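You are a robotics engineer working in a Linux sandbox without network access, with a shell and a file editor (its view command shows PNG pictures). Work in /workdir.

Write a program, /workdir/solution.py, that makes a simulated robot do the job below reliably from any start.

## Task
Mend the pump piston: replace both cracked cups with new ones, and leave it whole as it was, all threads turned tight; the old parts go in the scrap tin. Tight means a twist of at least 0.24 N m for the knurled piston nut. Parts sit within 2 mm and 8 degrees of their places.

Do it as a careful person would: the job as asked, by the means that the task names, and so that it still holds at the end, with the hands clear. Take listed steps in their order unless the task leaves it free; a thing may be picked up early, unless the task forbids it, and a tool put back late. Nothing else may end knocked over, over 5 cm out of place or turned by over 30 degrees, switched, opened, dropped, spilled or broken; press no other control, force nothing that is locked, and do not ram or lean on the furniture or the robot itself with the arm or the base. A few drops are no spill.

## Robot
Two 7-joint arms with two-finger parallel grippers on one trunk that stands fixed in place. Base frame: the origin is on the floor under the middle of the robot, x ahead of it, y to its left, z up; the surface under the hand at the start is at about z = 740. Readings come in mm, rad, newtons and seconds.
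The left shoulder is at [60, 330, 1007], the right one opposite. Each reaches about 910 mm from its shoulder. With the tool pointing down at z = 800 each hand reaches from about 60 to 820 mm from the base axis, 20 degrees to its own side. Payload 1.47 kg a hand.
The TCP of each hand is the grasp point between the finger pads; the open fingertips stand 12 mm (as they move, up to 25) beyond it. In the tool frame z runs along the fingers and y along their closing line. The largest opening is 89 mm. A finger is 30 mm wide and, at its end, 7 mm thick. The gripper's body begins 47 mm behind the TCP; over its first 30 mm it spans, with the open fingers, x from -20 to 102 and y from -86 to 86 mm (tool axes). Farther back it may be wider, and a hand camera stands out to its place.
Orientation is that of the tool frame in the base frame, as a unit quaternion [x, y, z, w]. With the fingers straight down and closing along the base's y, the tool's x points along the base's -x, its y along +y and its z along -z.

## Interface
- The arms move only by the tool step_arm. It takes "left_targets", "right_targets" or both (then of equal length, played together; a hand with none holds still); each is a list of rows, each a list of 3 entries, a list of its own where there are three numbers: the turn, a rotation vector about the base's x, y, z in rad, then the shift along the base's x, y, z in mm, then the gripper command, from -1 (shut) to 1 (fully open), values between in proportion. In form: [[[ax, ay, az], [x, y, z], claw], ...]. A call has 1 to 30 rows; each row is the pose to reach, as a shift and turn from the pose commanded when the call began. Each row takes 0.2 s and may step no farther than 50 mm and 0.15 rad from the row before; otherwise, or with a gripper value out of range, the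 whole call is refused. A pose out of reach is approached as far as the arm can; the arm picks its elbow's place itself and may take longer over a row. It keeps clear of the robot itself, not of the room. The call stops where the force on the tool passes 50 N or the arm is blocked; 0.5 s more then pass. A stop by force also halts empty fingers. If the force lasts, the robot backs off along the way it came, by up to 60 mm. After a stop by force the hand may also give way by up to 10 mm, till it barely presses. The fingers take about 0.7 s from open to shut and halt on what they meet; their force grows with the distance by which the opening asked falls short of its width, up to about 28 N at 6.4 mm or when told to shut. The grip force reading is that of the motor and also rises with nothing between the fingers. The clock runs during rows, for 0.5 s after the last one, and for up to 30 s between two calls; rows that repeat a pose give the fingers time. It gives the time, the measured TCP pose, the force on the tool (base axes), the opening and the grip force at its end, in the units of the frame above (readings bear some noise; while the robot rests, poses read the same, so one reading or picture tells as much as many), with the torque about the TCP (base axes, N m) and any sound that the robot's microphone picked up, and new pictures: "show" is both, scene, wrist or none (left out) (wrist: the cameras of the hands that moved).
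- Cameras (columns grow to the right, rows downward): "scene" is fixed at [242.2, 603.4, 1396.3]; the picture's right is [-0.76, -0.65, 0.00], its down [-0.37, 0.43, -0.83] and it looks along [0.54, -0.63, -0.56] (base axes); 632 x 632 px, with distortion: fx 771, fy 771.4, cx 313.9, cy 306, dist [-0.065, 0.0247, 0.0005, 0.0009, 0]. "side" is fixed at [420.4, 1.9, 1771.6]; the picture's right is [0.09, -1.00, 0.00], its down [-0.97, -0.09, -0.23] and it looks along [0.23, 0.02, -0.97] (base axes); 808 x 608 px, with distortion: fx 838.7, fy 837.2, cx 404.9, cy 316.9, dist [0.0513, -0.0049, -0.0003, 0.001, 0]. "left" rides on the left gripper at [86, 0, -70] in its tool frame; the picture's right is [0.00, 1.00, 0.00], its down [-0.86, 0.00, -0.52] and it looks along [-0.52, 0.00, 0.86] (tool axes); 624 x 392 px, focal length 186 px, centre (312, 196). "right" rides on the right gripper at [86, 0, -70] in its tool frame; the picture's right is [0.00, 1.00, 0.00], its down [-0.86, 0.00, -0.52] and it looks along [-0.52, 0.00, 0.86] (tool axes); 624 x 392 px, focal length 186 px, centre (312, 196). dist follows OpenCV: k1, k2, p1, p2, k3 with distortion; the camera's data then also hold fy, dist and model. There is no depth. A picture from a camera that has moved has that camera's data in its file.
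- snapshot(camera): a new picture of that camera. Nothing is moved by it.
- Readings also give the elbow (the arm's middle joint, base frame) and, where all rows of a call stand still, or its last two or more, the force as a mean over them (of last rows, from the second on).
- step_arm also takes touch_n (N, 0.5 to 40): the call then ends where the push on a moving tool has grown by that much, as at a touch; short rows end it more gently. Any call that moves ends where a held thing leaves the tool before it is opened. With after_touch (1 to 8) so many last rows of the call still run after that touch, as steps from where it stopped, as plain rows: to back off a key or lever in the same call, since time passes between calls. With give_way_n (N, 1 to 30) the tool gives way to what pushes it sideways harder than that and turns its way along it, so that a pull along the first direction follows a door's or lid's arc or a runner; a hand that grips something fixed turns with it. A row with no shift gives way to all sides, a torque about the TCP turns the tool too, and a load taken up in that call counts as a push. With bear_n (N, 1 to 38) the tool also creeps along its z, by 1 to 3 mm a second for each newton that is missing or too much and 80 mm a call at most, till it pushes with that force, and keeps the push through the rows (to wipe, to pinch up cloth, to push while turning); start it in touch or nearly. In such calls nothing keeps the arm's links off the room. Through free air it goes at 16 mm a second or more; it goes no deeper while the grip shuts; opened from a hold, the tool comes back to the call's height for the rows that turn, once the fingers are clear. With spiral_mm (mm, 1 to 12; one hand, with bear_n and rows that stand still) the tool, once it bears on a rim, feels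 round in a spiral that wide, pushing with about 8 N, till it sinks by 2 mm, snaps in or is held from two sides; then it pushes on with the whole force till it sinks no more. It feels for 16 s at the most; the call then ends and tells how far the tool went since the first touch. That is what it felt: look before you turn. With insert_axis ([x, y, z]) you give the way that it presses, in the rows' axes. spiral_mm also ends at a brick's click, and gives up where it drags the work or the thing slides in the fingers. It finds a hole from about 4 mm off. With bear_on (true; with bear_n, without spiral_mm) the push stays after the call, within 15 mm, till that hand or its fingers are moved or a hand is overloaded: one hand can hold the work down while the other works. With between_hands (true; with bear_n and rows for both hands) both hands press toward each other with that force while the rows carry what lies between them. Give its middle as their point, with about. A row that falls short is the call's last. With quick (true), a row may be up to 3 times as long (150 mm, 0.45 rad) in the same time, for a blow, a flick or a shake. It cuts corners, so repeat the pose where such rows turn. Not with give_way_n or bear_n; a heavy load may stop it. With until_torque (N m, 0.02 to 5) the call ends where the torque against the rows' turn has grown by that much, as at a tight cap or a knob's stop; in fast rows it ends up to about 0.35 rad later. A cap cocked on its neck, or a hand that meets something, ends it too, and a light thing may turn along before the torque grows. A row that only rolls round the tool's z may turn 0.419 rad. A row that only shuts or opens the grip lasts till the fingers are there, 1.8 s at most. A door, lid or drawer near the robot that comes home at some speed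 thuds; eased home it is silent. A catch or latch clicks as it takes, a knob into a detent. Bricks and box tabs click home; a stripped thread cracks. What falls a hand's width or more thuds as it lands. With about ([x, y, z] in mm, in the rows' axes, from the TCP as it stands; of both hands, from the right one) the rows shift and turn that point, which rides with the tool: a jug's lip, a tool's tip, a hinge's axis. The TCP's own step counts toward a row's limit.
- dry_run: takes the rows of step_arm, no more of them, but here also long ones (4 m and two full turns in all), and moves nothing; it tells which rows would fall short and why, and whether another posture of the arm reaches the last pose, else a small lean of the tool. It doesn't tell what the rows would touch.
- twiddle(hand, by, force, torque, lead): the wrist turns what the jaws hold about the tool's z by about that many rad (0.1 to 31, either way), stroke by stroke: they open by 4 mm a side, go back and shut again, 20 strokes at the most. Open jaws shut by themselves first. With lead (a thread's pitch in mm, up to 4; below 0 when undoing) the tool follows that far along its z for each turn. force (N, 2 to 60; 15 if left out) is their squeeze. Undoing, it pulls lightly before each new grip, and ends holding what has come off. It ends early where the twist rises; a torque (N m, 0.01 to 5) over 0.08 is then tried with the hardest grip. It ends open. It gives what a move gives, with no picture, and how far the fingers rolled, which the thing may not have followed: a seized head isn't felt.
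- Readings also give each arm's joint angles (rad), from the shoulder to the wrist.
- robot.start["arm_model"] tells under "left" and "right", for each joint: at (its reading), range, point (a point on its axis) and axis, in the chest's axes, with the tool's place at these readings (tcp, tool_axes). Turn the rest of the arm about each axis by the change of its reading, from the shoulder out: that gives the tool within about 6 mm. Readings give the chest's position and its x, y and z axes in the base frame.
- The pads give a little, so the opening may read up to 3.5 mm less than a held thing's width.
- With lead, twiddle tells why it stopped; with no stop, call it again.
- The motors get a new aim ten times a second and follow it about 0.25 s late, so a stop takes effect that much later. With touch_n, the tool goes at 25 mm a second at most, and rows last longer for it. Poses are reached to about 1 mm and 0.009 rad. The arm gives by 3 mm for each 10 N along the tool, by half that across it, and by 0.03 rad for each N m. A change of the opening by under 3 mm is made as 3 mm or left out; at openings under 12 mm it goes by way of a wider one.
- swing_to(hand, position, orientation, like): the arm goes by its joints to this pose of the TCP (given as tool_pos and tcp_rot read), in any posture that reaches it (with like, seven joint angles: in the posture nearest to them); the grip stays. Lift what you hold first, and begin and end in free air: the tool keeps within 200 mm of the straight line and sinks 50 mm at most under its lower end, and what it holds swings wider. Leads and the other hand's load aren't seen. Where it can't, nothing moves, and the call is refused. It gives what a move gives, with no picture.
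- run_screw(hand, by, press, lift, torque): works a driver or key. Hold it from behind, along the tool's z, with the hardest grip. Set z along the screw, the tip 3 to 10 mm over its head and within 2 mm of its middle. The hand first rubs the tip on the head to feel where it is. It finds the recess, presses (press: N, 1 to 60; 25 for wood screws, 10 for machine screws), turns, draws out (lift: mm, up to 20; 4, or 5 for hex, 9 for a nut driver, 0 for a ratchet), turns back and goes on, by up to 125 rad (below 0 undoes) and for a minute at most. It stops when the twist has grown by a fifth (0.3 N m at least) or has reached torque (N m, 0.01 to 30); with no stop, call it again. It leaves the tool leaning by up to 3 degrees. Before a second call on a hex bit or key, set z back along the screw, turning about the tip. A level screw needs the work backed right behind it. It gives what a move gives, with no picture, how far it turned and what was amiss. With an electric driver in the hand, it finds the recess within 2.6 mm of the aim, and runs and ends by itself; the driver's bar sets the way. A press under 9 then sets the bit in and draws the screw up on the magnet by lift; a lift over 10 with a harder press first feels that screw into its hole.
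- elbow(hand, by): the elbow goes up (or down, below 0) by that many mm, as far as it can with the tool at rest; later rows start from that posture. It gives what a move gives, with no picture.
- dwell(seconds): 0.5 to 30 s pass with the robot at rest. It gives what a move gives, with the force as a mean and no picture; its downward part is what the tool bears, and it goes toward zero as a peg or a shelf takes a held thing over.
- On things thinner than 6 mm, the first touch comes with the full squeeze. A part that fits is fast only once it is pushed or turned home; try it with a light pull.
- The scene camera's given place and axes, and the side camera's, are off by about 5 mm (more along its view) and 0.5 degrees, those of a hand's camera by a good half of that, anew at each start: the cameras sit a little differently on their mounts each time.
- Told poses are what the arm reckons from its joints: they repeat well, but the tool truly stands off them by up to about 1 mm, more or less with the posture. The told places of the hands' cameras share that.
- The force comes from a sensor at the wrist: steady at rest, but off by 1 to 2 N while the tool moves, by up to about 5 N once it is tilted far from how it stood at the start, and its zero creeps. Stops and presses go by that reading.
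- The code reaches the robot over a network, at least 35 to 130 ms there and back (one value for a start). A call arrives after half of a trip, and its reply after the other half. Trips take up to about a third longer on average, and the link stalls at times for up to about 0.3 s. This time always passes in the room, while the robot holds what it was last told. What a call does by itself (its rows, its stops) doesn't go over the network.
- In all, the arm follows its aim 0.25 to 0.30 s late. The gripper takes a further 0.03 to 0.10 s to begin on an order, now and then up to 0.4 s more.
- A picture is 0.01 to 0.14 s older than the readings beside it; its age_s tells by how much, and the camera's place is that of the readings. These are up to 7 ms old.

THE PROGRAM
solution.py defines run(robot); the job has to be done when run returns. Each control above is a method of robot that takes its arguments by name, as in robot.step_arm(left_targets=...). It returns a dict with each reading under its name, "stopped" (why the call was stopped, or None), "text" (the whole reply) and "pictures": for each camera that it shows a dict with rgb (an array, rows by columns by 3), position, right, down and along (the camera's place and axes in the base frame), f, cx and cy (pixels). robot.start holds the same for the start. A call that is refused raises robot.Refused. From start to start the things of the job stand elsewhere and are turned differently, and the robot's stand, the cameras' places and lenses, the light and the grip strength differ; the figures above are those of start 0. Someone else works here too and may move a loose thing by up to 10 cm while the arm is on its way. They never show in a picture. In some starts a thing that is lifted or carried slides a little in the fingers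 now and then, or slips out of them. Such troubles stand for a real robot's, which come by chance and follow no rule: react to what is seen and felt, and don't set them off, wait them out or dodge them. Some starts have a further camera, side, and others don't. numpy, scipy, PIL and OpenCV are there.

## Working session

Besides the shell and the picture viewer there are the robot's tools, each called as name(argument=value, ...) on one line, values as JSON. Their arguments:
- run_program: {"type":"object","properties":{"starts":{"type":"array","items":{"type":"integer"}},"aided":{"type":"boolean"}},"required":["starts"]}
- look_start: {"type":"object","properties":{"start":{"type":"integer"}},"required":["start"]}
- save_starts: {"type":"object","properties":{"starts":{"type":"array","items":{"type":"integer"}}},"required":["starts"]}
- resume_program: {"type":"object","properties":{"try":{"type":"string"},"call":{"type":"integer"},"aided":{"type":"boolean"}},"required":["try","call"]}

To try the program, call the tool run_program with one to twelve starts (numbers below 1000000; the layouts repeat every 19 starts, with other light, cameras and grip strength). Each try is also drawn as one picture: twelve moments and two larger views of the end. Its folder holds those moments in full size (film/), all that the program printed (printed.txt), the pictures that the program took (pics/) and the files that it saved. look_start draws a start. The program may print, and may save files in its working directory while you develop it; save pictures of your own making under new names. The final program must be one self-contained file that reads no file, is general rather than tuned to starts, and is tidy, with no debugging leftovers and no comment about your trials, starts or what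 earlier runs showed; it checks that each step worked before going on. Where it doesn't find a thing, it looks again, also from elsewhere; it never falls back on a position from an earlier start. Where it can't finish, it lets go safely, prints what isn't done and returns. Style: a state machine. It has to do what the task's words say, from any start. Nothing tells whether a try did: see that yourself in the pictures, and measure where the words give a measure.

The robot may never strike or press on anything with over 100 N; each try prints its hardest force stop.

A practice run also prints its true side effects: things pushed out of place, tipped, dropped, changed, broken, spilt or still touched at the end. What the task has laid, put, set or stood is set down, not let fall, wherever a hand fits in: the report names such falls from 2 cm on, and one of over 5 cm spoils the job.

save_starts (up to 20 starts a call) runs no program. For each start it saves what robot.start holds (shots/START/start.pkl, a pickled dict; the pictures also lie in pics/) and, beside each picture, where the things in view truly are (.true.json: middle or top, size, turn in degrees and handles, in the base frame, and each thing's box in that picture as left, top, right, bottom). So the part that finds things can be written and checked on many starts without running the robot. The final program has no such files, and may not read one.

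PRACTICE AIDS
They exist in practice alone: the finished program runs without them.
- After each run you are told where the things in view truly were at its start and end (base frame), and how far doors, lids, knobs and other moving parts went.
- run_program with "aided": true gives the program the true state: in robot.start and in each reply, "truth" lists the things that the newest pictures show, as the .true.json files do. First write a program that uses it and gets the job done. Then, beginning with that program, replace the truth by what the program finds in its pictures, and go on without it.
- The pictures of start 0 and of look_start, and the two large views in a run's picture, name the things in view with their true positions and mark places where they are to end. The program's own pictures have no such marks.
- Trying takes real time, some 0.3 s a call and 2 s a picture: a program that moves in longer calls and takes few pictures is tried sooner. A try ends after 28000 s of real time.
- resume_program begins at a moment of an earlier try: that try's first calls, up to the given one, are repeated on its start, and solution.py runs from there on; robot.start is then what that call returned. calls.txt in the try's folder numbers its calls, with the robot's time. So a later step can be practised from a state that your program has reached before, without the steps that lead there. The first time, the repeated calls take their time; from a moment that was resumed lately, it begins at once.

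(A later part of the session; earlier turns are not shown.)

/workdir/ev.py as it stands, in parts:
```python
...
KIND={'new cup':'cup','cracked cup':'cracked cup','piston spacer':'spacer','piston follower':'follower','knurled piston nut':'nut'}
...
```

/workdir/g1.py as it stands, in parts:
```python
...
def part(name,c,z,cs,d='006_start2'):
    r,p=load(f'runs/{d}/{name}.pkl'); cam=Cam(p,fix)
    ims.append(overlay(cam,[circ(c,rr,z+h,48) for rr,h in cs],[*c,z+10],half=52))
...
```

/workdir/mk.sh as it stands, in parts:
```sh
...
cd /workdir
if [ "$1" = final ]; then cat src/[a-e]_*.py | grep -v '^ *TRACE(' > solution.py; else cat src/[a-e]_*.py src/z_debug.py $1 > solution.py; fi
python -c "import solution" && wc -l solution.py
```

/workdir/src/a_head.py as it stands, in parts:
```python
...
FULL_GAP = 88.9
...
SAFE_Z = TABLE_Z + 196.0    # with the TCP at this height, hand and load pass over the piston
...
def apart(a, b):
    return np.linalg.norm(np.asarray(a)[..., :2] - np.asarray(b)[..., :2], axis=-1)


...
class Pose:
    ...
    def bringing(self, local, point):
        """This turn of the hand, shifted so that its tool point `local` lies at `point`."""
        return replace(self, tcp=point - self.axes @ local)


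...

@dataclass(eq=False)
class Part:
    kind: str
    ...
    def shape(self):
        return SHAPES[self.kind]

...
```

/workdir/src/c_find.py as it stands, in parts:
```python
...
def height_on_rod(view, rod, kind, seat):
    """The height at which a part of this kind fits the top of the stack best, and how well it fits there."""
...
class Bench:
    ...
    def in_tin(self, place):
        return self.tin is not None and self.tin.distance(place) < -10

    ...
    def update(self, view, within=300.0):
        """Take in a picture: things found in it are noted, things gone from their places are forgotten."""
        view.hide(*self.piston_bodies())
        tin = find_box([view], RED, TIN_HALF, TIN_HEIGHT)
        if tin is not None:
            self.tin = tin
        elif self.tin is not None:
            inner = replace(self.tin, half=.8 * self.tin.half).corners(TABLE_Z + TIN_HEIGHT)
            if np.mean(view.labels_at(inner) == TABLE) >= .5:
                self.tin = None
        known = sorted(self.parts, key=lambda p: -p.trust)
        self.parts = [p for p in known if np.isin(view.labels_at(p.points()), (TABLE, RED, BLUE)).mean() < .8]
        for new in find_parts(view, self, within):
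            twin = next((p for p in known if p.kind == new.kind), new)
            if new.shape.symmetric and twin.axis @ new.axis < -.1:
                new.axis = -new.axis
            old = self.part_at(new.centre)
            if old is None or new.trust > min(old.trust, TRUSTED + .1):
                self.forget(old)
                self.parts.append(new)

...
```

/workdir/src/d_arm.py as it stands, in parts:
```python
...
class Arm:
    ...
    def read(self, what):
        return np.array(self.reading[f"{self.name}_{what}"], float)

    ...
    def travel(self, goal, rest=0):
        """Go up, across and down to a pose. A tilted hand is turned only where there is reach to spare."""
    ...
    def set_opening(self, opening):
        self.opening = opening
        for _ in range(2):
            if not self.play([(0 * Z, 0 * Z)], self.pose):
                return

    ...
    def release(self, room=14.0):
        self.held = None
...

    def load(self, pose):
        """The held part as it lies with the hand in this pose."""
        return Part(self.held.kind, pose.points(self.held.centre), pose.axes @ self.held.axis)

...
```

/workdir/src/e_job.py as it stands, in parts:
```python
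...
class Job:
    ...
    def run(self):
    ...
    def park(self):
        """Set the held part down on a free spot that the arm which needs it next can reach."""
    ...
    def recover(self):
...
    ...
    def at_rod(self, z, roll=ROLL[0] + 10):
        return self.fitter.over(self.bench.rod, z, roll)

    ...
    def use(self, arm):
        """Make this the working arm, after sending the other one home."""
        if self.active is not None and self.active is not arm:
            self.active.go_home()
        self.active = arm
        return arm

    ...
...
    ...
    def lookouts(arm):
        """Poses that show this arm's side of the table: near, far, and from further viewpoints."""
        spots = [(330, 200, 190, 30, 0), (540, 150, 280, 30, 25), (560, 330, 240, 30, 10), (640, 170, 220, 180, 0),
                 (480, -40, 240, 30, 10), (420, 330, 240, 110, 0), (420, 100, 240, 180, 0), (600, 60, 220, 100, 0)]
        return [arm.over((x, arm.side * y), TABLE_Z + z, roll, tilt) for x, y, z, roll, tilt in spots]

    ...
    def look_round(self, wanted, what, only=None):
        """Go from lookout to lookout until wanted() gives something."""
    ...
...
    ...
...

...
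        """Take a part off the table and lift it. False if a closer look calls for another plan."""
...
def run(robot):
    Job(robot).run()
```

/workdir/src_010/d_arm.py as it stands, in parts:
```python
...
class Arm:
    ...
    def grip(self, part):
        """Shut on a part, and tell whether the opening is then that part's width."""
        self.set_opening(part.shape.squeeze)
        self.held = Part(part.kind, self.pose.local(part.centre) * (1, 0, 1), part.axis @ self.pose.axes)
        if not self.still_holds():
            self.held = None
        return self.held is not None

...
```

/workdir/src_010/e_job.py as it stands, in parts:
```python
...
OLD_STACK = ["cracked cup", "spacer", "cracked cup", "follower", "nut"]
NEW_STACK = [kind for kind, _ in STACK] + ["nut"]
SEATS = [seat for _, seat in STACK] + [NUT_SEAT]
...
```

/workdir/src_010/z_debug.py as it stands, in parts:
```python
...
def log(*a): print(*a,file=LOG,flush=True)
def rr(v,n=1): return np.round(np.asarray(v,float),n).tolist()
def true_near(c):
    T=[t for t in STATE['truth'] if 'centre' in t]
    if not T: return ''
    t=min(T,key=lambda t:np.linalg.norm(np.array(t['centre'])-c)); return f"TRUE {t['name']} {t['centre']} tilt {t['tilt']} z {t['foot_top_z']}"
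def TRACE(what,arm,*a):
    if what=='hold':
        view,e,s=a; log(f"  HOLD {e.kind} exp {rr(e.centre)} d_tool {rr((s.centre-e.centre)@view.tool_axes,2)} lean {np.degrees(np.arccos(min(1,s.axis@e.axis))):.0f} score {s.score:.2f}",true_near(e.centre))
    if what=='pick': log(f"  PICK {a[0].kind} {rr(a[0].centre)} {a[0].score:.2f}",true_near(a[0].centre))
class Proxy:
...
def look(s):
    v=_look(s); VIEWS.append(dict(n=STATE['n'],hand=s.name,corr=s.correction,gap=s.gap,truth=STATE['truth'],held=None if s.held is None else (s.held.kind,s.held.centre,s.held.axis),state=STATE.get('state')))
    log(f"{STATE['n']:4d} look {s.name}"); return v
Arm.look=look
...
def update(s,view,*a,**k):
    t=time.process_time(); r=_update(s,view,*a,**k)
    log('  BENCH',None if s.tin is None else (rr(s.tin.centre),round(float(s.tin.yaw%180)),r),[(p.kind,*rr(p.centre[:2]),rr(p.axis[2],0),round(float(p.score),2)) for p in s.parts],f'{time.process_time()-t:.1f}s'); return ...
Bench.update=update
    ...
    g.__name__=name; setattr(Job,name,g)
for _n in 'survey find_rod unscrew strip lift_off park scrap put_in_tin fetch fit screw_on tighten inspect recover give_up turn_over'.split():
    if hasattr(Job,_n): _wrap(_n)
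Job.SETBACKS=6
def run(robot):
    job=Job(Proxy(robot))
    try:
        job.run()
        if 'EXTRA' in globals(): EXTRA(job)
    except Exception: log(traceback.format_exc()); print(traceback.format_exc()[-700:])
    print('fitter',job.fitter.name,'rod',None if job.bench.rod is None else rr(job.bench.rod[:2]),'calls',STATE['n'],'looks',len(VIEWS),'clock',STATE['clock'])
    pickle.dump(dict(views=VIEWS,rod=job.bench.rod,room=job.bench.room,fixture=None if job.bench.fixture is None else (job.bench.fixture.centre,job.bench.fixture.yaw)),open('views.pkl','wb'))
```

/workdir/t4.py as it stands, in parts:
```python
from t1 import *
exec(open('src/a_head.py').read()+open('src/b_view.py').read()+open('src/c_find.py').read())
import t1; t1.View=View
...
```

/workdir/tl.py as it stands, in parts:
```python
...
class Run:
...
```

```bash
            least = min(least, (np.hypot(np.maximum(beside, 0), np.maximum(above, 0))
                                + np.minimum(np.maximum(beside, above), 0)).min())
        return least
'''
open(C,'w').write(s)
sub(A,'''    def distance(self, points):
        """Level distance''','''    def box(self, height):
        return np.vstack([self.corners(TABLE_Z), self.corners(TABLE_Z + height)])

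    def distance(self, points):
        """Level distance''')

D='src/d_arm.py'
sub(D,'''        self.held = None        # the part between the fingers, in the tool frame
''','''        self.held = None        # the part between the fingers, in the tool frame
        self.grip = None        # the way in which it is held
''')
sub(D,'''        return all(200 < self.stretch(p) < ARM_SPAN for p in (pose, pose.level(SAFE_Z)))
''','''        """Whether this pose and the way down to it are in reach, with the wrist not bent too far."""
        along, outward = pose.axes[:, 2], heading(self.bearing(pose.tcp))
        return along @ outward > -.3 and abs(along @ np.cross(Z, outward)) < .6 \\
            and all(200 < self.stretch(p) < ARM_SPAN for p in (pose, pose.level(SAFE_Z)))
''')
s=open(D).read()
i,j=s.index('    def move(self'),s.index('    def travel(self')
s=s[:i]+'''    def slide(self, goal, step, rest=1, **options):
        """Go straight towards a pose, and tell what stopped the arm, if anything did."""
        start = self.pose
        count = int(np.ceil(max(np.linalg.norm(goal.tcp - start.tcp) / step,
                                (abs(goal.yaw - start.yaw) + abs(goal.tilt - start.tilt)) / 7.5, .1)))
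        path = [start.towards(goal, k / count) for k in range(1, count + 1)] + [goal] * rest
        for first in range(0, len(path), 22):
            poses = path[first:first + 22]
            rows = [(Rotation.from_matrix(p.axes @ self.aim_axes.T).as_rotvec(), p.tcp - self.aim) for p in poses]
            stopped = self.play(rows, poses[-1], **options)
            self.check_hold()
            if stopped:
                return stopped
        return None

    def move(self, goal, step=40.0, rest=0):
        """Go straight to a pose through free air, and make up for it once if the arm ends beside it."""
        for tolerance in (2.0 if rest else 4.0, 5.0):
            stopped = self.slide(goal, step, rest)
            if stopped:
                raise Setback(f"the {self.name} arm was stopped: {stopped}")
            if np.linalg.norm(self.read("tool_pos") - self.aim) < tolerance:
                return
            self.adopt_measured()
        raise Setback(f"the {self.name} arm fell short of its goal")

'''+s[j:]
i,j=s.index('    def grip(self'),s.index('    def look(self')
s=s[:i]+'''    def shut_on(self, part, grip):
        """Shut the fingers, soft parts only a little, and see that the opening is then the part's width."""
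        self.set_opening(grip.width - 7 if part.shape.soft else 0)
        short = 5.5 if part.shape.soft else 2.2
        if not -short < self.gap - grip.width < (2.2 if part.upright else 4):
            raise Setback(f"the {part.kind} is not between the fingers")
        self.held, self.grip = Part(part.kind, grip.local, part.axis @ self.pose.axes), grip

    def still_holds(self):
        return self.held is not None and self.gap > self.opening + 1.5

    def check_hold(self):
        if self.held is not None and not self.still_holds():
            raise Setback(f"the {self.held.kind} slipped out of the {self.name} hand")

    def release(self, room=14.0):
        self.held = None
        self.set_opening(min(self.grip.width + room, FULL_GAP))

    def load(self, pose):
        """The held part as it lies with the hand in this pose."""
        return Part(self.held.kind, pose.points(self.held.centre), pose.axes @ self.held.axis)

    def lowest(self, pose):
        """The height of the lowest point of fingers and load with the hand in this pose."""
        tips = pose.points(lattice((-15, 15), [0], [fingertip(self.gap)]))
        return np.vstack([tips, self.load(pose).points()])[:, 2].min()

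'''+s[j:]
i=s.index('def grip_point(')
s=s[:i]+'''# ---------------------------------------------------------------- gripping

TILTS = (0, 10, -10, 15, -15, 20, -20, 25, -25, 30, -30, 35, -35)


@dataclass(frozen=True, eq=False)
class Grip:
    """A way to hold a part."""
    tilt: float
    local: np.ndarray       # the part's middle, in the tool frame
    width: float
    yaws: tuple = ()        # the yaws that suit the part as it lies; any, if there are none
    tip: float = 0.0        # the change of tilt before it is set down


def level_grip(part, tilt=0.0):
    """The grip on a part that stands on one of its faces."""
    shape = part.shape
    width = shape.width if part.upright else shape.girth
    sin, cos = np.sin(np.radians(tilt)), np.cos(np.radians(tilt))
    x, rise = 14 * sin, shape.height / 2 - shape.hold
    z = fingertip(width) - (rise - (15 * np.sign(tilt) - x) * sin) / cos
    return Grip(tilt, np.array([x, 0, z]), width)


def side_grip(part, tilt, width, angles, tip=0.0):
    """A grip on a part that lies on its side, with the hand's yaw at these angles to its axis."""
    yaw = np.degrees(np.arctan2(part.axis[1], part.axis[0]))
    return Grip(tilt, np.array([5 * np.sign(tip), 0, fingertip(width) - 6]), width, tuple(yaw + np.array(angles)), tip)


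def carrying_grips(part):
    """Grips that move a part as it lies."""
    if not part.on_its_side:
        return [level_grip(part, tilt) for tilt in TILTS]
    return [side_grip(part, tilt, width, angles) for tilt in (0, 20, -20)
            for width, angles in ((part.shape.girth, (0, 180)), (part.shape.height, (90, 270)))]


def righting_grips(part):
    """Grips that turn a fallen part: from its head on to its side, and from there on to its foot."""
    girth = part.shape.girth
    if part.on_its_side:
        return [side_grip(part, tilt, girth, [180 if tip < 0 else 0], tip)
                for tilt, tip in ((15, -68), (0, -55), (30, -65), (-30, 60))]
    if part.upright or part.kind == "cracked cup":
        return []
    return [Grip(30, np.array([7, 0, fingertip(girth) - 1.5]), girth, tip=-85)]


def plan_hand(arm, bench, centre, grip, room=16.0, but=None):
    """The best pose for this arm to hold a part at centre with this grip, as (cost, pose), or None."""
    rolls = arm.side * (np.array(grip.yaws) - arm.bearing(centre)) % 360 if grip.yaws else np.arange(0, 360, 10)
    hand, options = hand_points(grip.width + room), []
    for roll in rolls[(ROLL[0] <= rolls) & (rolls <= ROLL[1])]:
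        pose = arm.over(centre, 0, roll, grip.tilt).bringing(grip.local, centre)
        if arm.reaches(pose):
            clear = bench.clearance(np.vstack([pose.points(hand), arm.forearm(pose)]), but)
            missed = sum(apart(miss.tcp, pose.tcp) < 30 and abs(miss.axes[:, 1] @ pose.axes[:, 1]) > .8
                         for miss in bench.misses)
            if clear > 4:
                options.append((60 / min(clear, 30) + abs(grip.tilt) / 5 + roll / 400 + 10 * missed, pose))
    return min(options, key=lambda option: option[0], default=None)
'''
open(D,'w').write(s)
E
cat > src/e_job.py <<'E'


# ---------------------------------------------------------------- the job

class Job:
    """The state machine. Each state is a method that returns the next state, or None at the end."""
    STEPS, SETBACKS = 260, 30

    def __init__(self, robot):
        self.robot = robot
        self.arms = [Arm(robot, "left"), Arm(robot, "right")]
        self.fitter = self.arms[0]      # the arm that works at the piston
        self.active = None              # the one arm that is away from its home pose
        self.bench = Bench()
        self.stack = self.bench.stack
        self.in_doubt = None            # a part that may or may not be on the rod
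        self.scrapped = self.steps = self.setbacks = 0
        self.rod_known = self.tight = self.done = False

    def run(self):
        state = self.choose
        while state is not None and self.steps < self.STEPS + 10 and self.setbacks < self.SETBACKS + 4:
            self.steps += 1
            try:
                state = state()
            except (Setback, self.robot.Refused) as trouble:
                print(f"Setback in {state.__name__}: {trouble}")
                self.setbacks += 1
                state = self.recover
        print("The piston is mended." if self.done else f"Not done: {self.what_is_left()}.")

    @property
    def owed(self):
        """The number of cracked cups that are off the rod but not yet in the tin."""
        return OLD_STACK.count("cracked cup") - self.stack.count("cracked cup") - self.scrapped

    def what_is_left(self):
        left = [f"the rod carries {', '.join(self.stack) or 'nothing'}"] * (self.stack != NEW_STACK)
        left += ["the nut is not tightened"] * (not self.tight)
        left += [f"{self.owed} cracked cup(s) off the rod but not in the tin"] * (self.owed > 0)
        return "; ".join(left) or "the last check was not passed"

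    # ---- states

    def choose(self):
        if self.done or self.steps > self.STEPS or self.setbacks > self.SETBACKS:
            return self.withdraw
        if not self.rod_known:
            return self.survey
        if self.owed:
            return self.scrap
        if "cracked cup" in self.stack:
            return self.unscrew if self.stack[-1] == "nut" else self.strip
        if self.stack != NEW_STACK:
            return self.fetch
        return self.inspect if self.tight else self.screw_on

    def survey(self):
        """Calibrate both hand cameras, and map the table."""
        bench, views = self.bench, []
        for arm in self.arms:
            arm.set_opening(FULL_GAP)
            arm.go_home()
        for arm in self.arms:
            for pose in self.lookouts(arm)[:2]:
                self.use(arm).travel(pose, rest=1)
                if not arm.correction.any():
                    correction, contrast = camera_correction(arm.look())
                    if contrast < 10:
                        raise Setback(f"the {arm.name} camera does not show its fingers")
                    arm.correction = correction
                views.append(arm.look())
        plate = find_box(views, BLUE, PLATE_HALF, PLATE_HEIGHT)
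        for arm, pose in itertools.takewhile(lambda _: plate is None, self.tour(skip=2)):
            self.use(arm).travel(pose, rest=1)
            views.append(arm.look())
            plate = find_box(views, BLUE, PLATE_HALF, PLATE_HEIGHT)
        if plate is None:
            raise Setback("the piston is not to be seen")
        bench.plate, bench.rod = plate, at(plate.centre, 0)
        for view in views:
            bench.update(view, within=500)
        bench.tin = find_box(views, RED, TIN_HALF, TIN_HEIGHT) or bench.tin
        bench.map_clutter(views)
        self.fitter = self.nearest_arm(plate.centre)
        return self.find_rod

    def find_rod(self):
        """Look at the rod's end from four sides: the mean is its axis, the spread the camera's error."""
        arm, bench = self.use(self.fitter), self.bench
        arm.travel(self.at_rod(SAFE_Z), rest=1)
        overview = arm.look()
        guess, places, views = bench.rod, [], []
        for roll in ROLL[0] + 10 * (self.setbacks % 4) + 90 * np.arange(4):
            arm.move(arm.over(guess, TABLE_Z + ROD_TOP + 22, roll), rest=2)
            views.append(arm.look())
            place, contrast = find_rod_end(views[-1], guess, 5 if places else 10)
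            if contrast < .1:
                raise Setback("the rod's end is not to be seen")
            places.append(place)
            guess = places[0]
        bench.rod = np.mean(places, 0)
        errors = np.array([(place - bench.rod) @ view.tool_axes for place, view in zip(places, views)])
        if np.abs(errors - errors.mean(0)).max() > 1.2:
            raise Setback("the views of the rod disagree")
        arm.correction = arm.correction - errors.mean(0)
        bench.plate = replace(bench.plate, centre=bench.rod[:2])
        for view in [overview] + views:
            bench.update(view)
        bench.map_clutter([overview] + views)
        self.rod_known = True
        return self.choose

    def unscrew(self):
        """Undo the nut stroke by stroke until a light pull lifts it."""
        arm, stroke = self.use(self.fitter), ROLL[1] - ROLL[0]
        height = self.nut_height()
        self.tight = False
        for _ in range(14):
            self.take_nut(height, undo=True)
            if arm.roll(stroke, PITCH * stroke / 360):
                raise Setback("the nut does not turn")
            height = min(height + PITCH * stroke / 360, THREAD_START)
            pose, before = arm.pose, arm.read("tool_pos")[2]
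            arm.slide(pose.raised(3), step=1.5, rest=2)
            if arm.read("tool_pos")[2] > before + 1.2:
                return self.lift_off
            arm.slide(pose, step=3, rest=0)
            self.leave_on_rod()
        raise Setback("the nut does not come off")

    def strip(self):
        """Grip the rod's topmost part."""
        arm, kind = self.use(self.fitter), self.stack[-1]
        part = self.on_rod(kind, self.look_at_rod() or SEATS[len(self.stack) - 1])
        grip = level_grip(part)
        arm.set_opening(grip.width + 16)
        pose = self.at_rod(0).bringing(grip.local, part.centre)
        arm.move(pose.raised(12))
        if arm.slide(pose, step=4, touch_n=8):
            raise Setback(f"the fingers met something beside the {kind}")
        self.in_doubt = self.stack.pop()
        arm.shut_on(part, grip)
        return self.lift_off

    def lift_off(self):
        """Draw the held part off the rod."""
        arm, start = self.fitter, self.fitter.pose
        rise = TABLE_Z + ROD_TOP + 6 - arm.lowest(start)
        if rise > 0 and arm.slide(start.raised(rise), step=5, rest=0, touch_n=14):
            self.leave_on_rod()
            raise Setback(f"the {self.stack[-1]} sticks on the rod")
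        arm.move(arm.pose.level(SAFE_Z), rest=1)
        self.observe(arm)
        return self.put_in_tin if arm.held.kind == "cracked cup" else self.park

    def park(self):
        """Set the held part down on a free spot that the arm which needs it next can reach."""
        arm, taker = self.active, self.fitter
        if arm.held.kind == "cracked cup" and self.bench.tin is not None:
            taker = self.nearest_arm(self.bench.tin.centre)
        for _ in range(4):
            pose = self.plan_parking(arm, taker)
            arm.travel(pose.level(SAFE_Z), rest=1)
            self.observe(arm)
            hand = pose.points(hand_points(arm.grip.width + 14))
            if self.bench.clearance(np.vstack([hand, arm.load(pose).points()])) > 4:
                self.set_down(arm, pose, room=14)
                return self.choose
        raise Setback("there is no free spot on the table")

    def scrap(self):
        """Pick a cracked cup off the table, if possible with a grip that also serves at the tin."""
        def stray_or_uncounted():
            inside, outside = self.cracked_cups()
            return inside[0] if len(inside) > self.scrapped else self.likeliest(outside, "cracked cup")

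        self.find_tin()
        part = self.look_round(stray_or_uncounted, "cracked cup")
        if self.bench.in_tin(part.centre):
            self.scrapped += 1
            return self.choose
        if self.bench.tin is not None and not part.on_its_side:
            for grip, arm in itertools.product(carrying_grips(part), self.arms):
                plan = self.plan_pick(part, [grip], [arm])
                if plan and self.plan_tin(arm, grip):
                    return self.put_in_tin if self.pick(part, *plan) else self.choose
        return self.park if self.pick_anyhow(part) else self.choose

    def put_in_tin(self):
        """Set the held cracked cup down in the tin, or on the table if this grip does not reach it."""
        arm, bench = self.active, self.bench
        for _ in range(4):
            tin = self.find_tin(arm)
            pose = self.plan_tin(arm, arm.grip)
            if pose is None:
                break
            arm.travel(pose.level(SAFE_Z), rest=1)
            self.observe(arm)
            if bench.tin not in (None, tin) and apart(tin.centre, bench.tin.centre) < 12:
                closer = self.plan_tin(arm, arm.grip, near=pose)
                if closer is not None:
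                    arm.travel(closer.level(SAFE_Z))
                    seen = self.set_down(arm, closer, room=8)
                    self.scrapped += seen is not None and bench.in_tin(seen.centre)
                    return self.choose
        return self.park

    def fetch(self):
        """Get the next part into the fitter's upright hand; if far off or fallen, by way of the table."""
        kind = NEW_STACK[len(self.stack)]
        part = self.look_round(lambda: self.likeliest(self.bench.parts, kind), kind)
        plan = part.upright and self.plan_pick(part, [level_grip(part)], [self.fitter])
        if plan:
            return self.fit if self.pick(part, *plan) else self.choose
        return self.park if self.pick_anyhow(part) else self.choose

    def fit(self):
        """Lower the held part over the rod, down to its seat; the nut, down to the start of its thread."""
        arm, kind = self.fitter, self.fitter.held.kind
        seat = SEATS[len(self.stack)]
        goal = THREAD_START if kind == "nut" else seat

        def with_underside_at(height):
            return self.at_rod(0).bringing(arm.held.centre, self.on_rod(kind, height).centre)

        def above_goal():
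            return arm.lowest(arm.pose) - TABLE_Z - goal

        self.in_doubt = kind
        arm.travel(self.at_rod(SAFE_Z))
        arm.move(with_underside_at(ROD_TOP + 6), rest=1)
        for force in (4, 8, 12):
            arm.slide(with_underside_at(seat - 6), step=1.5 if kind == "nut" else 3, rest=0, touch_n=force)
            if above_goal() < (2.5 if kind == "nut" else 4.5):
                break
            arm.play([(0 * Z, 0 * Z)] * 3, arm.pose, bear_n=force + 2, spiral_mm=3)
        else:
            raise Setback(f"the {kind} does not go down on the rod")
        if kind == "nut" and above_goal() < -5.5:
            arm.held.axis = -arm.held.axis
            raise Setback("the nut passes over the thread, so it is upside down")
        self.leave_on_rod()
        if kind != "nut" and self.look_at_rod() != seat:
            self.in_doubt = self.stack.pop()
            raise Setback(f"the {kind} is not on its seat")
        return self.choose

    def screw_on(self):
        """Run the nut down its thread stroke by stroke, to just short of its seat."""
        arm = self.use(self.fitter)
        height = min(self.nut_height(), THREAD_START)
        while height > NUT_SEAT + 1.25:
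            stroke = min(ROLL[1] - ROLL[0], (height - NUT_SEAT - 1) / PITCH * 360)
            self.take_nut(height, undo=False)
            stopped = arm.roll(-stroke, -PITCH * stroke / 360, until_torque=.25)
            self.leave_on_rod()
            if stopped:
                break
            height -= PITCH * stroke / 360
        return self.tighten

    def tighten(self):
        """Turn the nut until the twist has risen to TIGHT, and see that it is then on its seat."""
        arm, nut = self.fitter, self.on_rod("nut", NUT_SEAT)
        for _ in range(3):
            arm.move(self.at_rod(0, 180).bringing(level_grip(nut).local, nut.centre), rest=1)
            arm.reading = self.robot.twiddle(hand=arm.name, by=3 * np.pi, force=14, torque=TIGHT, lead=PITCH)
            arm.adopt_measured()
            arm.opening = arm.gap
            if "torque" in (arm.reading["stopped"] or ""):
                self.tight = self.nut_height() == NUT_SEAT
                break
        if not self.tight:
            print("The nut has not come tight on its seat; it is taken off and started anew.")
            self.setbacks += 1
        return self.choose if self.tight or self.setbacks > self.SETBACKS else self.unscrew

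    def inspect(self):
        """Take a last look into the tin and round it."""
        tin = self.find_tin()
        arm = self.use(self.nearest_arm(tin.centre))
        reach = min(apart(tin.centre, arm.shoulder) + 30, 660)
        arm.travel(arm.over(arm.shoulder + reach * heading(arm.bearing(tin.centre)), SAFE_Z, ROLL[0]), rest=1)
        self.observe(arm)
        inside, outside = self.cracked_cups()
        if len(inside) < self.scrapped and any(p.kind == "cracked cup" and p.score > SURE for p in outside):
            self.scrapped -= 1
        self.done = not self.owed
        return self.choose

    def recover(self):
        """Put away what is still held; else back off, and find out whether a lost part is on the rod."""
        arm = self.active
        if arm is not None:
            arm.adopt_measured()
            if arm.still_holds():
                at_rod = self.in_doubt and apart(arm.pose.tcp, self.bench.rod) < 15
                return self.lift_off if at_rod else self.park
            arm.held = None
            arm.set_opening(max(66, min(arm.gap + 10, FULL_GAP)) if self.in_doubt else
                            FULL_GAP if arm.grip is None else max(arm.gap, arm.grip.width + 14))
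            arm.move(arm.pose.level(max(SAFE_Z, arm.pose.tcp[2])), step=20, rest=1)
            if self.rod_known:
                self.observe(arm)
        if self.in_doubt:
            self.stack.append(self.in_doubt)
            self.in_doubt = None
            height = self.look_at_rod()
            if height is None:
                self.stack.pop()
            elif height != SEATS[len(self.stack) - 1] and self.stack[-1] != "nut" and self.setbacks <= self.SETBACKS:
                return self.strip
        return self.choose

    def withdraw(self):
        self.use(None)

    # ---- at the piston

    def at_rod(self, z, roll=ROLL[0] + 10):
        return self.fitter.over(self.bench.rod, z, roll)

    def on_rod(self, kind, height):
        return Part(kind, at(self.bench.rod, TABLE_Z + height + SHAPES[kind].height / 2), Z)

    def look_at_rod(self):
        """The height of the part that should be topmost on the rod: its seat, higher up, or None."""
        arm, seat = self.use(self.fitter), SEATS[len(self.stack) - 1]
        for roll in ROLL[0] + np.array([10, 100, 190]):
            pose = self.at_rod(TABLE_Z + ROD_TOP + 36, roll)
            if apart(arm.pose.tcp, pose.tcp) < 10:
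                if arm.pose.tcp[2] < pose.tcp[2] - 5:
                    arm.move(arm.pose.level(pose.tcp[2]))
                arm.move(pose, rest=1)
            else:
                arm.travel(pose, rest=1)
            if arm.gap < 60:
                arm.set_opening(66)
            height, merit = height_on_rod(self.observe(arm), self.bench.rod, self.stack[-1], seat)
            if merit > .6:
                return seat if height < seat + 3.5 else height
        return None

    def nut_height(self):
        height = self.look_at_rod()
        if height is None:
            self.in_doubt = self.stack.pop()
            raise Setback("the nut is not to be seen on the rod")
        return height

    def take_nut(self, height, undo):
        """Wind the open hand back to the start of a stroke, and grip the nut."""
        arm, nut = self.fitter, self.on_rod("nut", height)
        grip = level_grip(nut)
        pose = self.at_rod(0, ROLL[0] if undo == (arm.side > 0) else ROLL[1]).bringing(grip.local, nut.centre)
        if abs(pose.yaw - arm.pose.yaw) > 20:
            arm.roll(pose.yaw - arm.pose.yaw)
        arm.move(pose, step=15, rest=1)
        self.in_doubt = self.stack.pop()
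        arm.shut_on(nut, grip)

    def leave_on_rod(self):
        self.fitter.release()
        self.stack.append(self.in_doubt)
        self.in_doubt = None

    # ---- looking round

    def use(self, arm):
        """Make this the working arm, after sending the other one home."""
        if self.active is not None and self.active is not arm:
            self.active.go_home()
        self.active = arm
        return arm

    def nearest_arm(self, place):
        return min(self.arms, key=lambda arm: apart(arm.shoulder, place))

    def observe(self, arm, within=300.0):
        """Take a picture and note what it shows; the picture is returned with the piston unmasked."""
        view = arm.look()
        labels = view.labels.copy()
        if arm.held is not None:
            view.hide(view.from_tool(arm.held.points()))
        self.bench.update(view, within)
        view.labels = labels
        return view

    def examine(self, arm, place):
        """What a look from close by shows at this place; what was noted there before no longer counts."""
        noted = self.bench.part_at(place)
        if noted is not None:
            noted.trust = 0.0
        self.observe(arm)
        self.bench.forget(noted)
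        seen = self.bench.part_at(place)
        if seen is not None:
            seen.trust = 1.0
        return seen

    @staticmethod
    def lookouts(arm):
        """Poses that show this arm's side of the table: near, far, and from further viewpoints."""
        spots = [(330, 200, 190, 30, 0), (540, 150, 280, 30, 25), (560, 330, 240, 30, 10), (640, 170, 220, 180, 0),
                 (480, -40, 240, 30, 10), (420, 330, 240, 110, 0), (420, 100, 240, 180, 0), (600, 60, 220, 100, 0)]
        return [arm.over((x, arm.side * y), TABLE_Z + z, roll, tilt) for x, y, z, roll, tilt in spots]

    def tour(self, skip=0, only=None):
        arms = [only] if only else sorted(self.arms, key=lambda arm: arm is not self.active)
        return [(arm, pose) for arm in arms for pose in self.lookouts(arm)[skip:]]

    def look_round(self, wanted, what, only=None):
        """Go from lookout to lookout until wanted() gives something."""
        for arm, pose in self.tour(only=only):
            if wanted() is not None:
                break
            self.use(arm).travel(pose, rest=1)
            self.observe(arm, within=450)
        if wanted() is None:
            raise Setback(f"the {what} is not to be seen")
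        return wanted()

    def find_tin(self, only=None):
        return self.look_round(lambda: self.bench.tin, "scrap tin", only)

    def cracked_cups(self):
        """The cracked cups that are seen in the tin, and all parts outside it."""
        inside = [p for p in self.bench.parts if self.bench.in_tin(p.centre)]
        return ([p for p in inside if p.kind == "cracked cup" and p.score > SURE],
                [p for p in self.bench.parts if p not in inside])

    def likeliest(self, parts, kind):
        """A part of this kind; failing that, one of its colour that has not been seen from close by."""
        def rank(part):
            return part.kind != kind, part.score < SURE, apart(part.centre, self.fitter.shoulder)

        plain = SHAPES[kind].colour == PLAIN
        part = min((p for p in parts if p.kind == kind or p.trust <= TRUSTED and (p.shape.colour == PLAIN) == plain),
                   key=rank, default=None)
        if part is None or part.kind == kind:
            return part
        return resting(kind, part.centre, Z, self.bench.floor_at(part.centre))

    # ---- picking up and setting down

    def plan_pick(self, part, grips, arms):
        """The best of these grips and arms for taking a part, as (arm, grip, pose), or None."""
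        options = [(plan_hand(arm, self.bench, part.centre, grip, but=self.bench.part_at(part.centre)), arm, grip)
                   for arm in arms for grip in grips]
        best = min((option for option in options if option[0]), key=lambda option: option[0][0], default=None)
        return best and (best[1], best[2], best[0][1])

    def pick(self, part, arm, grip, pose):
        """Take a part off the table and lift it. False if a closer look calls for another plan."""
        bench = self.bench
        self.use(arm).travel(pose.level(SAFE_Z), rest=1)
        arm.set_opening(grip.width + 16)
        self.observe(arm)
        seen = bench.part_at(part.centre, within=12)
        if seen is None or bench.clearance(pose.points(hand_points(arm.opening)), seen) < 2:
            return False
        arm.move(pose.raised(36), rest=2)
        seen = self.examine(arm, part.centre)
        if seen is None or seen.kind != part.kind or seen.axis @ part.axis < .95:
            return False
        pose = pose.bringing(grip.local, seen.centre)
        if apart(seen.centre, part.centre) > 6 or bench.clearance(pose.points(hand_points(arm.opening)), seen) < 2:
            return False
        TRACE("pick", arm, seen)
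        arm.grip = grip
        bench.misses.append(pose)
        if apart(seen.centre, part.centre) > 2:
            arm.move(pose.raised(30))
        if arm.slide(pose, step=5, touch_n=6):
            raise Setback(f"the fingers met something beside the {part.kind}")
        arm.shut_on(seen, grip)
        bench.misses.pop()
        bench.forget(seen)
        arm.move(pose.raised(30), step=15)
        return True

    def pick_anyhow(self, part):
        """Take a part with whichever arm suits its place best: to stand it up, or else just to move it."""
        plan = self.plan_pick(part, righting_grips(part), self.arms) \
            or self.plan_pick(part, carrying_grips(part), self.arms)
        if plan is None:
            self.bench.forget(self.bench.part_at(part.centre))
            raise Setback(f"no hand gets at the {part.kind}")
        return self.pick(part, *plan)

    def plan_parking(self, arm, taker):
        """The best pose for setting the held part down on the table, near the piston and the taker."""
        bench = self.bench
        grip = replace(arm.grip, tilt=arm.grip.tilt + arm.grip.tip, yaws=())
        turned = Pose(0 * Z, 0, grip.tilt).bringing(grip.local, 0 * Z)
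        spots = lattice(np.arange(340, 600, 20), np.arange(-320, 321, 20), [TABLE_Z - arm.lowest(turned)])
        room = [bench.plate.distance(spots) - 10, bench.room_at(spots) - 40, apart(spots, bench.rod) - 70]
        room += [apart(spots, p.centre) - p.shape.radius for p in bench.parts]
        room += [bench.tin.distance(spots)] if bench.tin is not None else []
        crowded = np.maximum((100 if grip.tip else 75) - np.min(room, 0), 0)
        cost = apart(spots, bench.rod) + apart(spots, taker.shoulder) / 4 + 8 * crowded
        for spot in spots[np.argsort(cost)[:60]]:
            part = resting(arm.held.kind, spot, Z, TABLE_Z)
            plan = plan_hand(arm, bench, spot, grip, room=14)
            if plan and plan_hand(taker, bench, part.centre, level_grip(part)):
                return plan[1]
        raise Setback("there is no free spot on the table")

    def plan_tin(self, arm, grip, near=None):
        """The best pose for setting a cracked cup down in the tin: at one end, at worst on the other cup."""
        bench, options = self.bench, []
        for u, v, above in lattice((-40, 40, -30, 30), (0, -12, 12), (0, 20)):
            cup = resting("cracked cup", bench.tin.point(u, v, 0), Z, TABLE_Z + TIN_FLOOR + above)
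            if near is not None and apart(cup.centre, near.points(grip.local)) > 30:
                continue
            if bench.clearance(cup.points()) > 4 and not (above and self.has_room(cup.shape)):
                plan = plan_hand(arm, bench, cup.centre, replace(grip, yaws=()), room=8)
                if plan:
                    options.append((plan[0] - abs(u) / 8, plan[1]))
        return min(options, key=lambda option: option[0], default=(0, None))[1]

    def has_room(self, shape):
        """Whether one end of the tin is still free for a part of this shape."""
        ends = self.bench.tin.point(np.array([-40, 40]), np.zeros(2), 0)
        return any(self.bench.part_at(end, within=shape.radius + 38) is None for end in ends)

    def set_down(self, arm, pose, room):
        """Lower the held part until it touches, let go, and tell what is then seen there."""
        arm.move(pose.raised(38))
        for force in (3, 5):
            arm.slide(pose.raised(-6), step=3, rest=0, touch_n=force)
            if arm.pose.tcp[2] < pose.tcp[2] + 5:
                break
        else:
            arm.move(pose.raised(40))
            self.bench.misses.append(pose)
            raise Setback(f"something lies under the {arm.held.kind}")
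        load = arm.load(arm.pose)
        arm.release(room)
        self.in_doubt = None
        arm.move(arm.pose.raised(40), step=15, rest=1)
        axis = unit(at(load.axis, 0)) if load.on_its_side else np.sign(load.axis[2]) * Z
        self.bench.parts.append(resting(load.kind, load.centre, axis, self.bench.floor_at(load.centre)))
        return self.examine(arm, load.centre)


def run(robot):
    Job(robot).run()
E
```

```text
(no output)
```

```bash
cd /workdir && cat > sub.py <<'E'
def sub(f,a,b,n=1):
    f={'A':'src/a_head.py','B':'src/b_view.py','C':'src/c_find.py','D':'src/d_arm.py','E':'src/e_job.py','Z':'src/z_debug.py'}.get(f,f)
    s=open(f).read(); assert s.count(a)>=1,(f,a); assert n==0 or s.count(a)==1,('many',f,a); open(f,'w').write(s.replace(a,b))
E
python - <<'E'
from sub import sub
sub('A','@dataclass\nclass Rectangle','@dataclass(eq=False)\nclass Rectangle')
sub('C','twin = next((p for p in known if p.kind == new.kind), new)','twin = min((p for p in known if p.kind == new.kind), key=lambda p: apart(p.centre, new.centre), default=new)')
sub('C','known = sorted(self.parts, key=lambda p: -p.trust)','known = self.parts')
sub('D','''        self.set_opening(grip.width - 7 if part.shape.soft else 0)
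''','''        self.grip = grip
        self.set_opening(grip.width - 7 if part.shape.soft else 0)
''')
sub('D','self.held, self.grip = Part(part.kind, grip.local, part.axis @ self.pose.axes), grip','self.held = Part(part.kind, grip.local, part.axis @ self.pose.axes)')
sub('D','min(self.grip.width + room, FULL_GAP)','min(max(self.grip.width, self.gap) + room, FULL_GAP)')
sub('E','''            arm.held = None
            arm.set_opening(max(66, min(arm.gap + 10, FULL_GAP)) if self.in_doubt else
                            FULL_GAP if arm.grip is None else max(arm.gap, arm.grip.width + 14))
''','''            if arm.grip is not None and arm.opening < arm.grip.width:
                arm.release()
''')
sub('E','''        pose = pose.bringing(grip.local, seen.centre)
''','''        turn = np.degrees(np.arcsin(np.cross(part.axis, seen.axis)[2]))
        pose = replace(pose, yaw=pose.yaw + turn).bringing(grip.local, seen.centre)
''')
sub('E','''        arm.grip = grip
        bench.misses.append(pose)
        if apart(seen.centre, part.centre) > 2:
''','''        bench.misses.append(pose)
        if turn or apart(seen.centre, part.centre) > 2:
''')
sub('Z',"""    if what=='hold':
        view,e,s=a; log(f"  HOLD {e.kind} exp {rr(e.centre)} d_tool {rr((s.centre-e.centre)@view.tool_axes,2)} lean {np.degrees(np.arccos(min(1,s.axis@e.axis))):.0f} score {s.score:.2f}",true_near(e.centre))
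""","")
sub('Z',"{a[0].score:.2f}\",","{rr(a[0].axis,2)} {a[0].score:.2f}\",")
sub('Z',"tilt {t['tilt']} z","tilt {t['tilt']} yaw {t['yaw']} z")
sub('Z',"round(float(s.tin.yaw%180)),r),[(p.kind,*rr(p.centre[:2]),rr(p.axis[2],0),round(float(p.score),2)) for p in s.parts]","round(float(s.tin.yaw%180))),[(p.kind,*rr(p.centre[:2]),rr(p.axis[2],0),round(float(p.score),2),round(float(p.trust),2)) for p in s.parts]")
sub('Z',"state=STATE.get('state')))","state=STATE.get('state'),stack=list(STATE['job'].stack)))")
sub('Z',"recover give_up turn_over'","recover withdraw'")
sub('Z',"Job.SETBACKS=6","Job.SETBACKS=12")
sub('Z',"""    try:
        job.run()
        if 'EXTRA' in globals(): EXTRA(job)
""","""    STATE['job']=job
    try:
        MAIN(job) if 'MAIN' in globals() else job.run()
""")
sub('Z',"fixture=None if job.bench.fixture is None else (job.bench.fixture.centre,job.bench.fixture.yaw)","fixture=None if job.bench.plate is None else (job.bench.plate.centre,job.bench.plate.yaw)")
sub('Z',"'clock',STATE['clock'])","'steps',job.steps,'clock',STATE['clock'])")
sub('Z',"""log(f"{STATE['n']:4d} look {s.name}"); return v""","""log(f"{STATE['n']:4d} look {s.name}",'' if s.held is None else ('held',s.held.kind,rr(s.load(s.pose).centre),true_near(s.load(s.pose).centre))); return v""")
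E
cat > x_flip.py <<'E'

def until(job,cond):
    state=job.choose
    while not (state==job.choose and cond()):
        try: state=state()
        except Setback as e:
            print('setback',e); job.setbacks+=1; state=job.recover
            if job.setbacks>10 or state is None: raise
def flip_step(job,kind,place=None):
    for _ in range(4):
        try:
            p=job.look_round(lambda: job.likeliest(job.bench.parts,kind),kind)
            if p.axis[2]<-.6: return
            plan=job.plan_pick(p,righting_grips(replace(p,axis=-p.axis)),job.arms)
            log('== FLIP',kind,rr(p.centre),rr(p.axis,2),plan and (plan[0].name,plan[1].tilt,plan[1].tip,plan[2].yaw))
            if plan is None: print('no flip plan',kind); return
            if job.pick(p,*plan): job.park(); return
        except Setback as e:
            print('flip setback',kind,e); log('!! SETBACK',e); s=job.recover()
            if s==job.park: s()
def views(job):
    a=job.use(job.fitter)
    for pose in [job.lookouts(a)[k] for k in (1,4,6,7)]+[job.at_rod(SAFE_Z)]: a.travel(pose,rest=1); job.observe(a,450)
def MAIN(job):
    until(job,lambda: not job.stack and not job.owed)
    for step in range(2):
        for kind in ('nut','follower','spacer','cup'): flip_step(job,kind)
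        views(job)
        print('after step',step,[(p.kind,rr(p.axis,1)) for p in job.bench.parts if not job.bench.in_tin(p.centre)])
        print('   truth',[(t['name'][-6:],t['tilt']) for t in STATE['truth'] if 'centre' in t and t['centre'][2]<775 and 'tin' not in t['name']])
    job.bench.parts=[p for p in job.bench.parts if job.bench.in_tin(p.centre)]; job.setbacks=0
    job.run()
E
./mk.sh x_flip.py; python -m pyflakes solution.py 2>/dev/null | head; grep -h "ROD " runs/010*/log.txt | python -c "
import sys,re,collections
G=collections.defaultdict(list)
for l in sys.stdin:
    m=re.match(r'  ROD (.*?) ([\d.]+) \(np.float64\(([\d.]+)\), np.float64\(([-\d.e]+)\)\) TRUE (.*?) \[.*z \[([\d.]+)',l)
    k,seat,h,me,t,z=m.groups(); ok=k.split()[-1] in t and float(z)-740>float(seat)-2
    G[(k,seat,ok)].append((round(float(me),2),round(float(h)-float(z)+740,1)))
for k,v in sorted(G.items()): print(k,len(v),'merit',min(v)[0],max(v)[0],'dh',min(x[1] for x in v),max(x[1] for x in v))
"
```

```text
1491 solution.py
('cracked cup', '102.0', True) 14 merit 0.76 0.91 dh -2.0 1.6
('cracked cup', '75.0', True) 9 merit 0.71 0.85 dh -2.0 2.0
('cup', '102.0', True) 3 merit 0.96 0.98 dh -0.4 2.4
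('cup', '75.0', True) 4 merit 0.99 0.99 dh -2.0 0.8
('follower', '106.0', True) 15 merit 0.85 0.96 dh 0.4 2.4
('nut', '129.0', True) 34 merit 0.72 0.89 dh -2.0 2.8
('spacer', '79.0', True) 13 merit 0.84 0.99 dh -1.6 3.2
```

```bash
cd /workdir && cat > t10.py <<'E'
from tl import *
from collections import defaultdict
from ev import KIND
G=defaultdict(list)
for d in sorted(glob.glob('runs/01*')+glob.glob('runs/009*')):
    R=Run(d); rod=R.meta['rod']
    for k,m in enumerate(R.V):
        if m['held'] is not None or m['gap']<60: continue
        p=json.load(open(R.files[k][:-4]+'.json'))
        if abs(p['position'][2]-(740+143.7+36+70.2))>3: continue
        v=R.view(k)
        if apart(v.tcp,rod)>3: continue
        on=sorted([t for t in m['truth'] if t['name'] in KIND and apart(t['centre'],rod)<8],key=lambda t:t['centre'][2])
        if not on: continue
        top=KIND[on[-1]['name']]; z=on[-1]['foot_top_z'][0]-740
        i=int(np.argmin(np.abs(np.array(SEATS)-z)))
        if i==4: continue
        for kind in {OLD_STACK[i+1],NEW_STACK[i+1]}:
            h,me=height_on_rod(v,rod,kind,SEATS[i+1]); G[(top,i,kind)].append((round(me,2),round(h)))
for k,g in sorted(G.items()): print('top',k[0],k[1],'asked',k[2],len(g),sorted(g)[::-1][:4])
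E
python t10.py
```

```text
top cracked cup 0 asked spacer 10 [(np.float64(0.09), 140), (np.float64(0.07), 137), (np.float64(0.0), 77), (np.float64(-0.0), 77)]
top cracked cup 2 asked follower 15 [(np.float64(0.4), 112), (np.float64(0.39), 110), (np.float64(0.38), 110), (np.float64(0.37), 110)]
top cup 0 asked spacer 5 [(np.float64(0.67), 80), (np.float64(0.63), 80), (np.float64(0.63), 79), (np.float64(0.62), 80)]
top cup 2 asked follower 4 [(np.float64(0.09), 113), (np.float64(0.08), 113), (np.float64(0.08), 112), (np.float64(0.06), 112)]
top follower 3 asked nut 17 [(np.float64(0.03), 128), (np.float64(0.02), 145), (np.float64(0.02), 145), (np.float64(0.02), 143)]
top spacer 1 asked cracked cup 15 [(np.float64(0.07), 100), (np.float64(0.05), 102), (np.float64(0.05), 101), (np.float64(0.05), 100)]
top spacer 1 asked cup 15 [(np.float64(0.15), 101), (np.float64(0.13), 100), (np.float64(0.12), 104), (np.float64(0.12), 100)]
```

run_program(starts=[2], aided=true)

```text
start 2: the program ran to its end; ended at 271 s after 166 calls; force stops 0; side effects: bp nut is still touched; picture: runs/011_start2/film.png
truly, at the start (base frame, mm): new cup middle [477.0, 23.0, 747.0], turned -108.0 degrees; piston spacer middle [600.0, -10.0, 830.0], turned -90.0 degrees; new cup middle [599.0, 219.0, 747.0], turned -17.0 degrees; piston follower middle [600.0, -10.0, 857.0], turned -90.0 degrees; knurled piston nut middle [600.0, -10.0, 876.0], turned -90.0 degrees; cracked cup middle [600.0, -10.0, 822.0], turned -90.0 degrees; cracked cup middle [600.0, -10.0, 849.0], turned -90.0 degrees; scrap top [680.0, -240.0, 744.0], turned -90.0 degrees
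truly, at the end (base frame, mm): new cup middle [477.0, 23.0, 747.0], turned -108.0 degrees; piston spacer middle [600.0, -10.0, 830.0], turned -90.0 degrees; new cup middle [599.0, 219.0, 747.0], turned -17.0 degrees; piston follower middle [600.0, -10.0, 857.0], turned -90.0 degrees; knurled piston nut middle [459.0, -80.0, 780.0], turned 70.0 degrees; cracked cup middle [600.0, -10.0, 822.0], turned -90.0 degrees; cracked cup middle [600.0, -10.0, 849.0], turned -90.0 degrees; scrap top [680.0, -240.0, 744.0], turned -90.0 degrees; scrap tin middle [680.0, -240.0, 755.0], turned -90.0 degrees
[call 96] setback something lies under the nut
[call 103] setback something lies under the nut
[call 110] setback something lies under the nut
[call 117] setback something lies under the nut
[call 124] setback something lies under the nut
[call 131] setback something lies under the nut
[call 138] setback something lies under the nut
[call 145] setback something lies under the nut
[call 152] setback something lies under the nut
[call 159] setback something lies under the nut
[call 166] setback something lies under the nut
):
  File "solution.py", line 1456, in run
    MAIN(job) if 'MAIN' in globals() else job.run()
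    ~~~~^^^^^
  File "solution.py", line 1484, in MAIN
    until(job,lambda: not job.stack and not job.owed)
    ~~~~~^^^^^^^^^^^^^^^^^^^^^^^^^^^^^^^^^^^^^^^^^^^^
  File "solution.py", line 1464, in until
    try: state=state()
               ~~~~~^^
  File "solution.py", line 1446, in g
    try: return f(s)
                ~^^^
  File "solution.py", line 1019, in park
    self.set_down(arm, pose, room=14)
    ~~~~~~~~~~~~~^^^^^^^^^^^^^^^^^^^^
  File "solution.py", line 1388, in set_down
    raise Setback(f"something lies under the {arm.held.kind}")
<run_path>.Setback: something lies under the nut

fitter right rod [600.2, -10.0] calls 166 looks 24 steps 0 clock 271.3
```

```bash
cd /workdir && grep -n -B9 -m1 "SETBACK" runs/011_start2/log.txt | cut -c1-220
```

```text
106-  BENCH ([677.8, -236.6], 90) [('cup', 601.1, 217.9, 1.0, 0.97, 0.49), ('cup', 478.2, 24.0, 1.0, 0.98, 0.49)] 0.1s
107-== park ['cracked cup', 'spacer', 'cracked cup', 'follower'] owed 0 doubt nut
108-  91 t=153.0 r step n5 d=[-140.2, -70.0, 0.0] w=0.02 p=[459.2, -79.7, 935.9] F=[0.2, -0.3, -1.0] Tz=0.0 g=35.1/27.7 j7=-2.65 el=1298   
109-  92 look right ('held', 'nut', [460.0, -80.0, 916.3], 'TRUE knurled piston nut [459.0, -80.0, 915.0] tilt 0 yaw 150.0 z [908.0, 923.0]')
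110-  BENCH ([677.8, -236.6], 90) [('cup', 601.1, 217.9, 1.0, 0.97, 0.49), ('cup', 478.2, 24.0, 1.0, 0.98, 0.49)] 0.1s
111-  93 t=154.7 r step n4 d=[0.0, 0.0, -130.8] w=0.00 p=[460.1, -80.1, 805.7] F=[0.5, -0.2, -1.0] Tz=0.01 g=35.1/27.9 j7=-2.81 el=1273   
112-  94 t=158.0 r step n15 d=[0.0, 0.0, -44.0] w=0.00 p=[459.5, -79.4, 772.5] F=[0.4, -0.5, 0.2] Tz=0.0 g=35.1/28.0 j7=-2.86 el=1261 {'touch_n': 3} stopped in row 13 (right hand): the force on the tool changed by as muc
113-  95 t=159.1 r step n4 d=[0.5, -0.6, -11.3] w=0.00 p=[459.8, -79.5, 772.5] F=[-0.1, -0.9, 0.1] Tz=0.01 g=35.1/28.0 j7=-2.86 el=1261 {'touch_n': 5} stopped in row 2 (right hand): the force on the tool changed by as mu
114-  96 t=160.1 r step n1 d=[0.2, -0.5, 34.7] w=0.00 p=[460.1, -81.0, 807.6] F=[0.1, -0.2, -1.2] Tz=-0.01 g=35.1/28.3 j7=-2.78 el=1274   
115:!! SETBACK something lies under the nut
```

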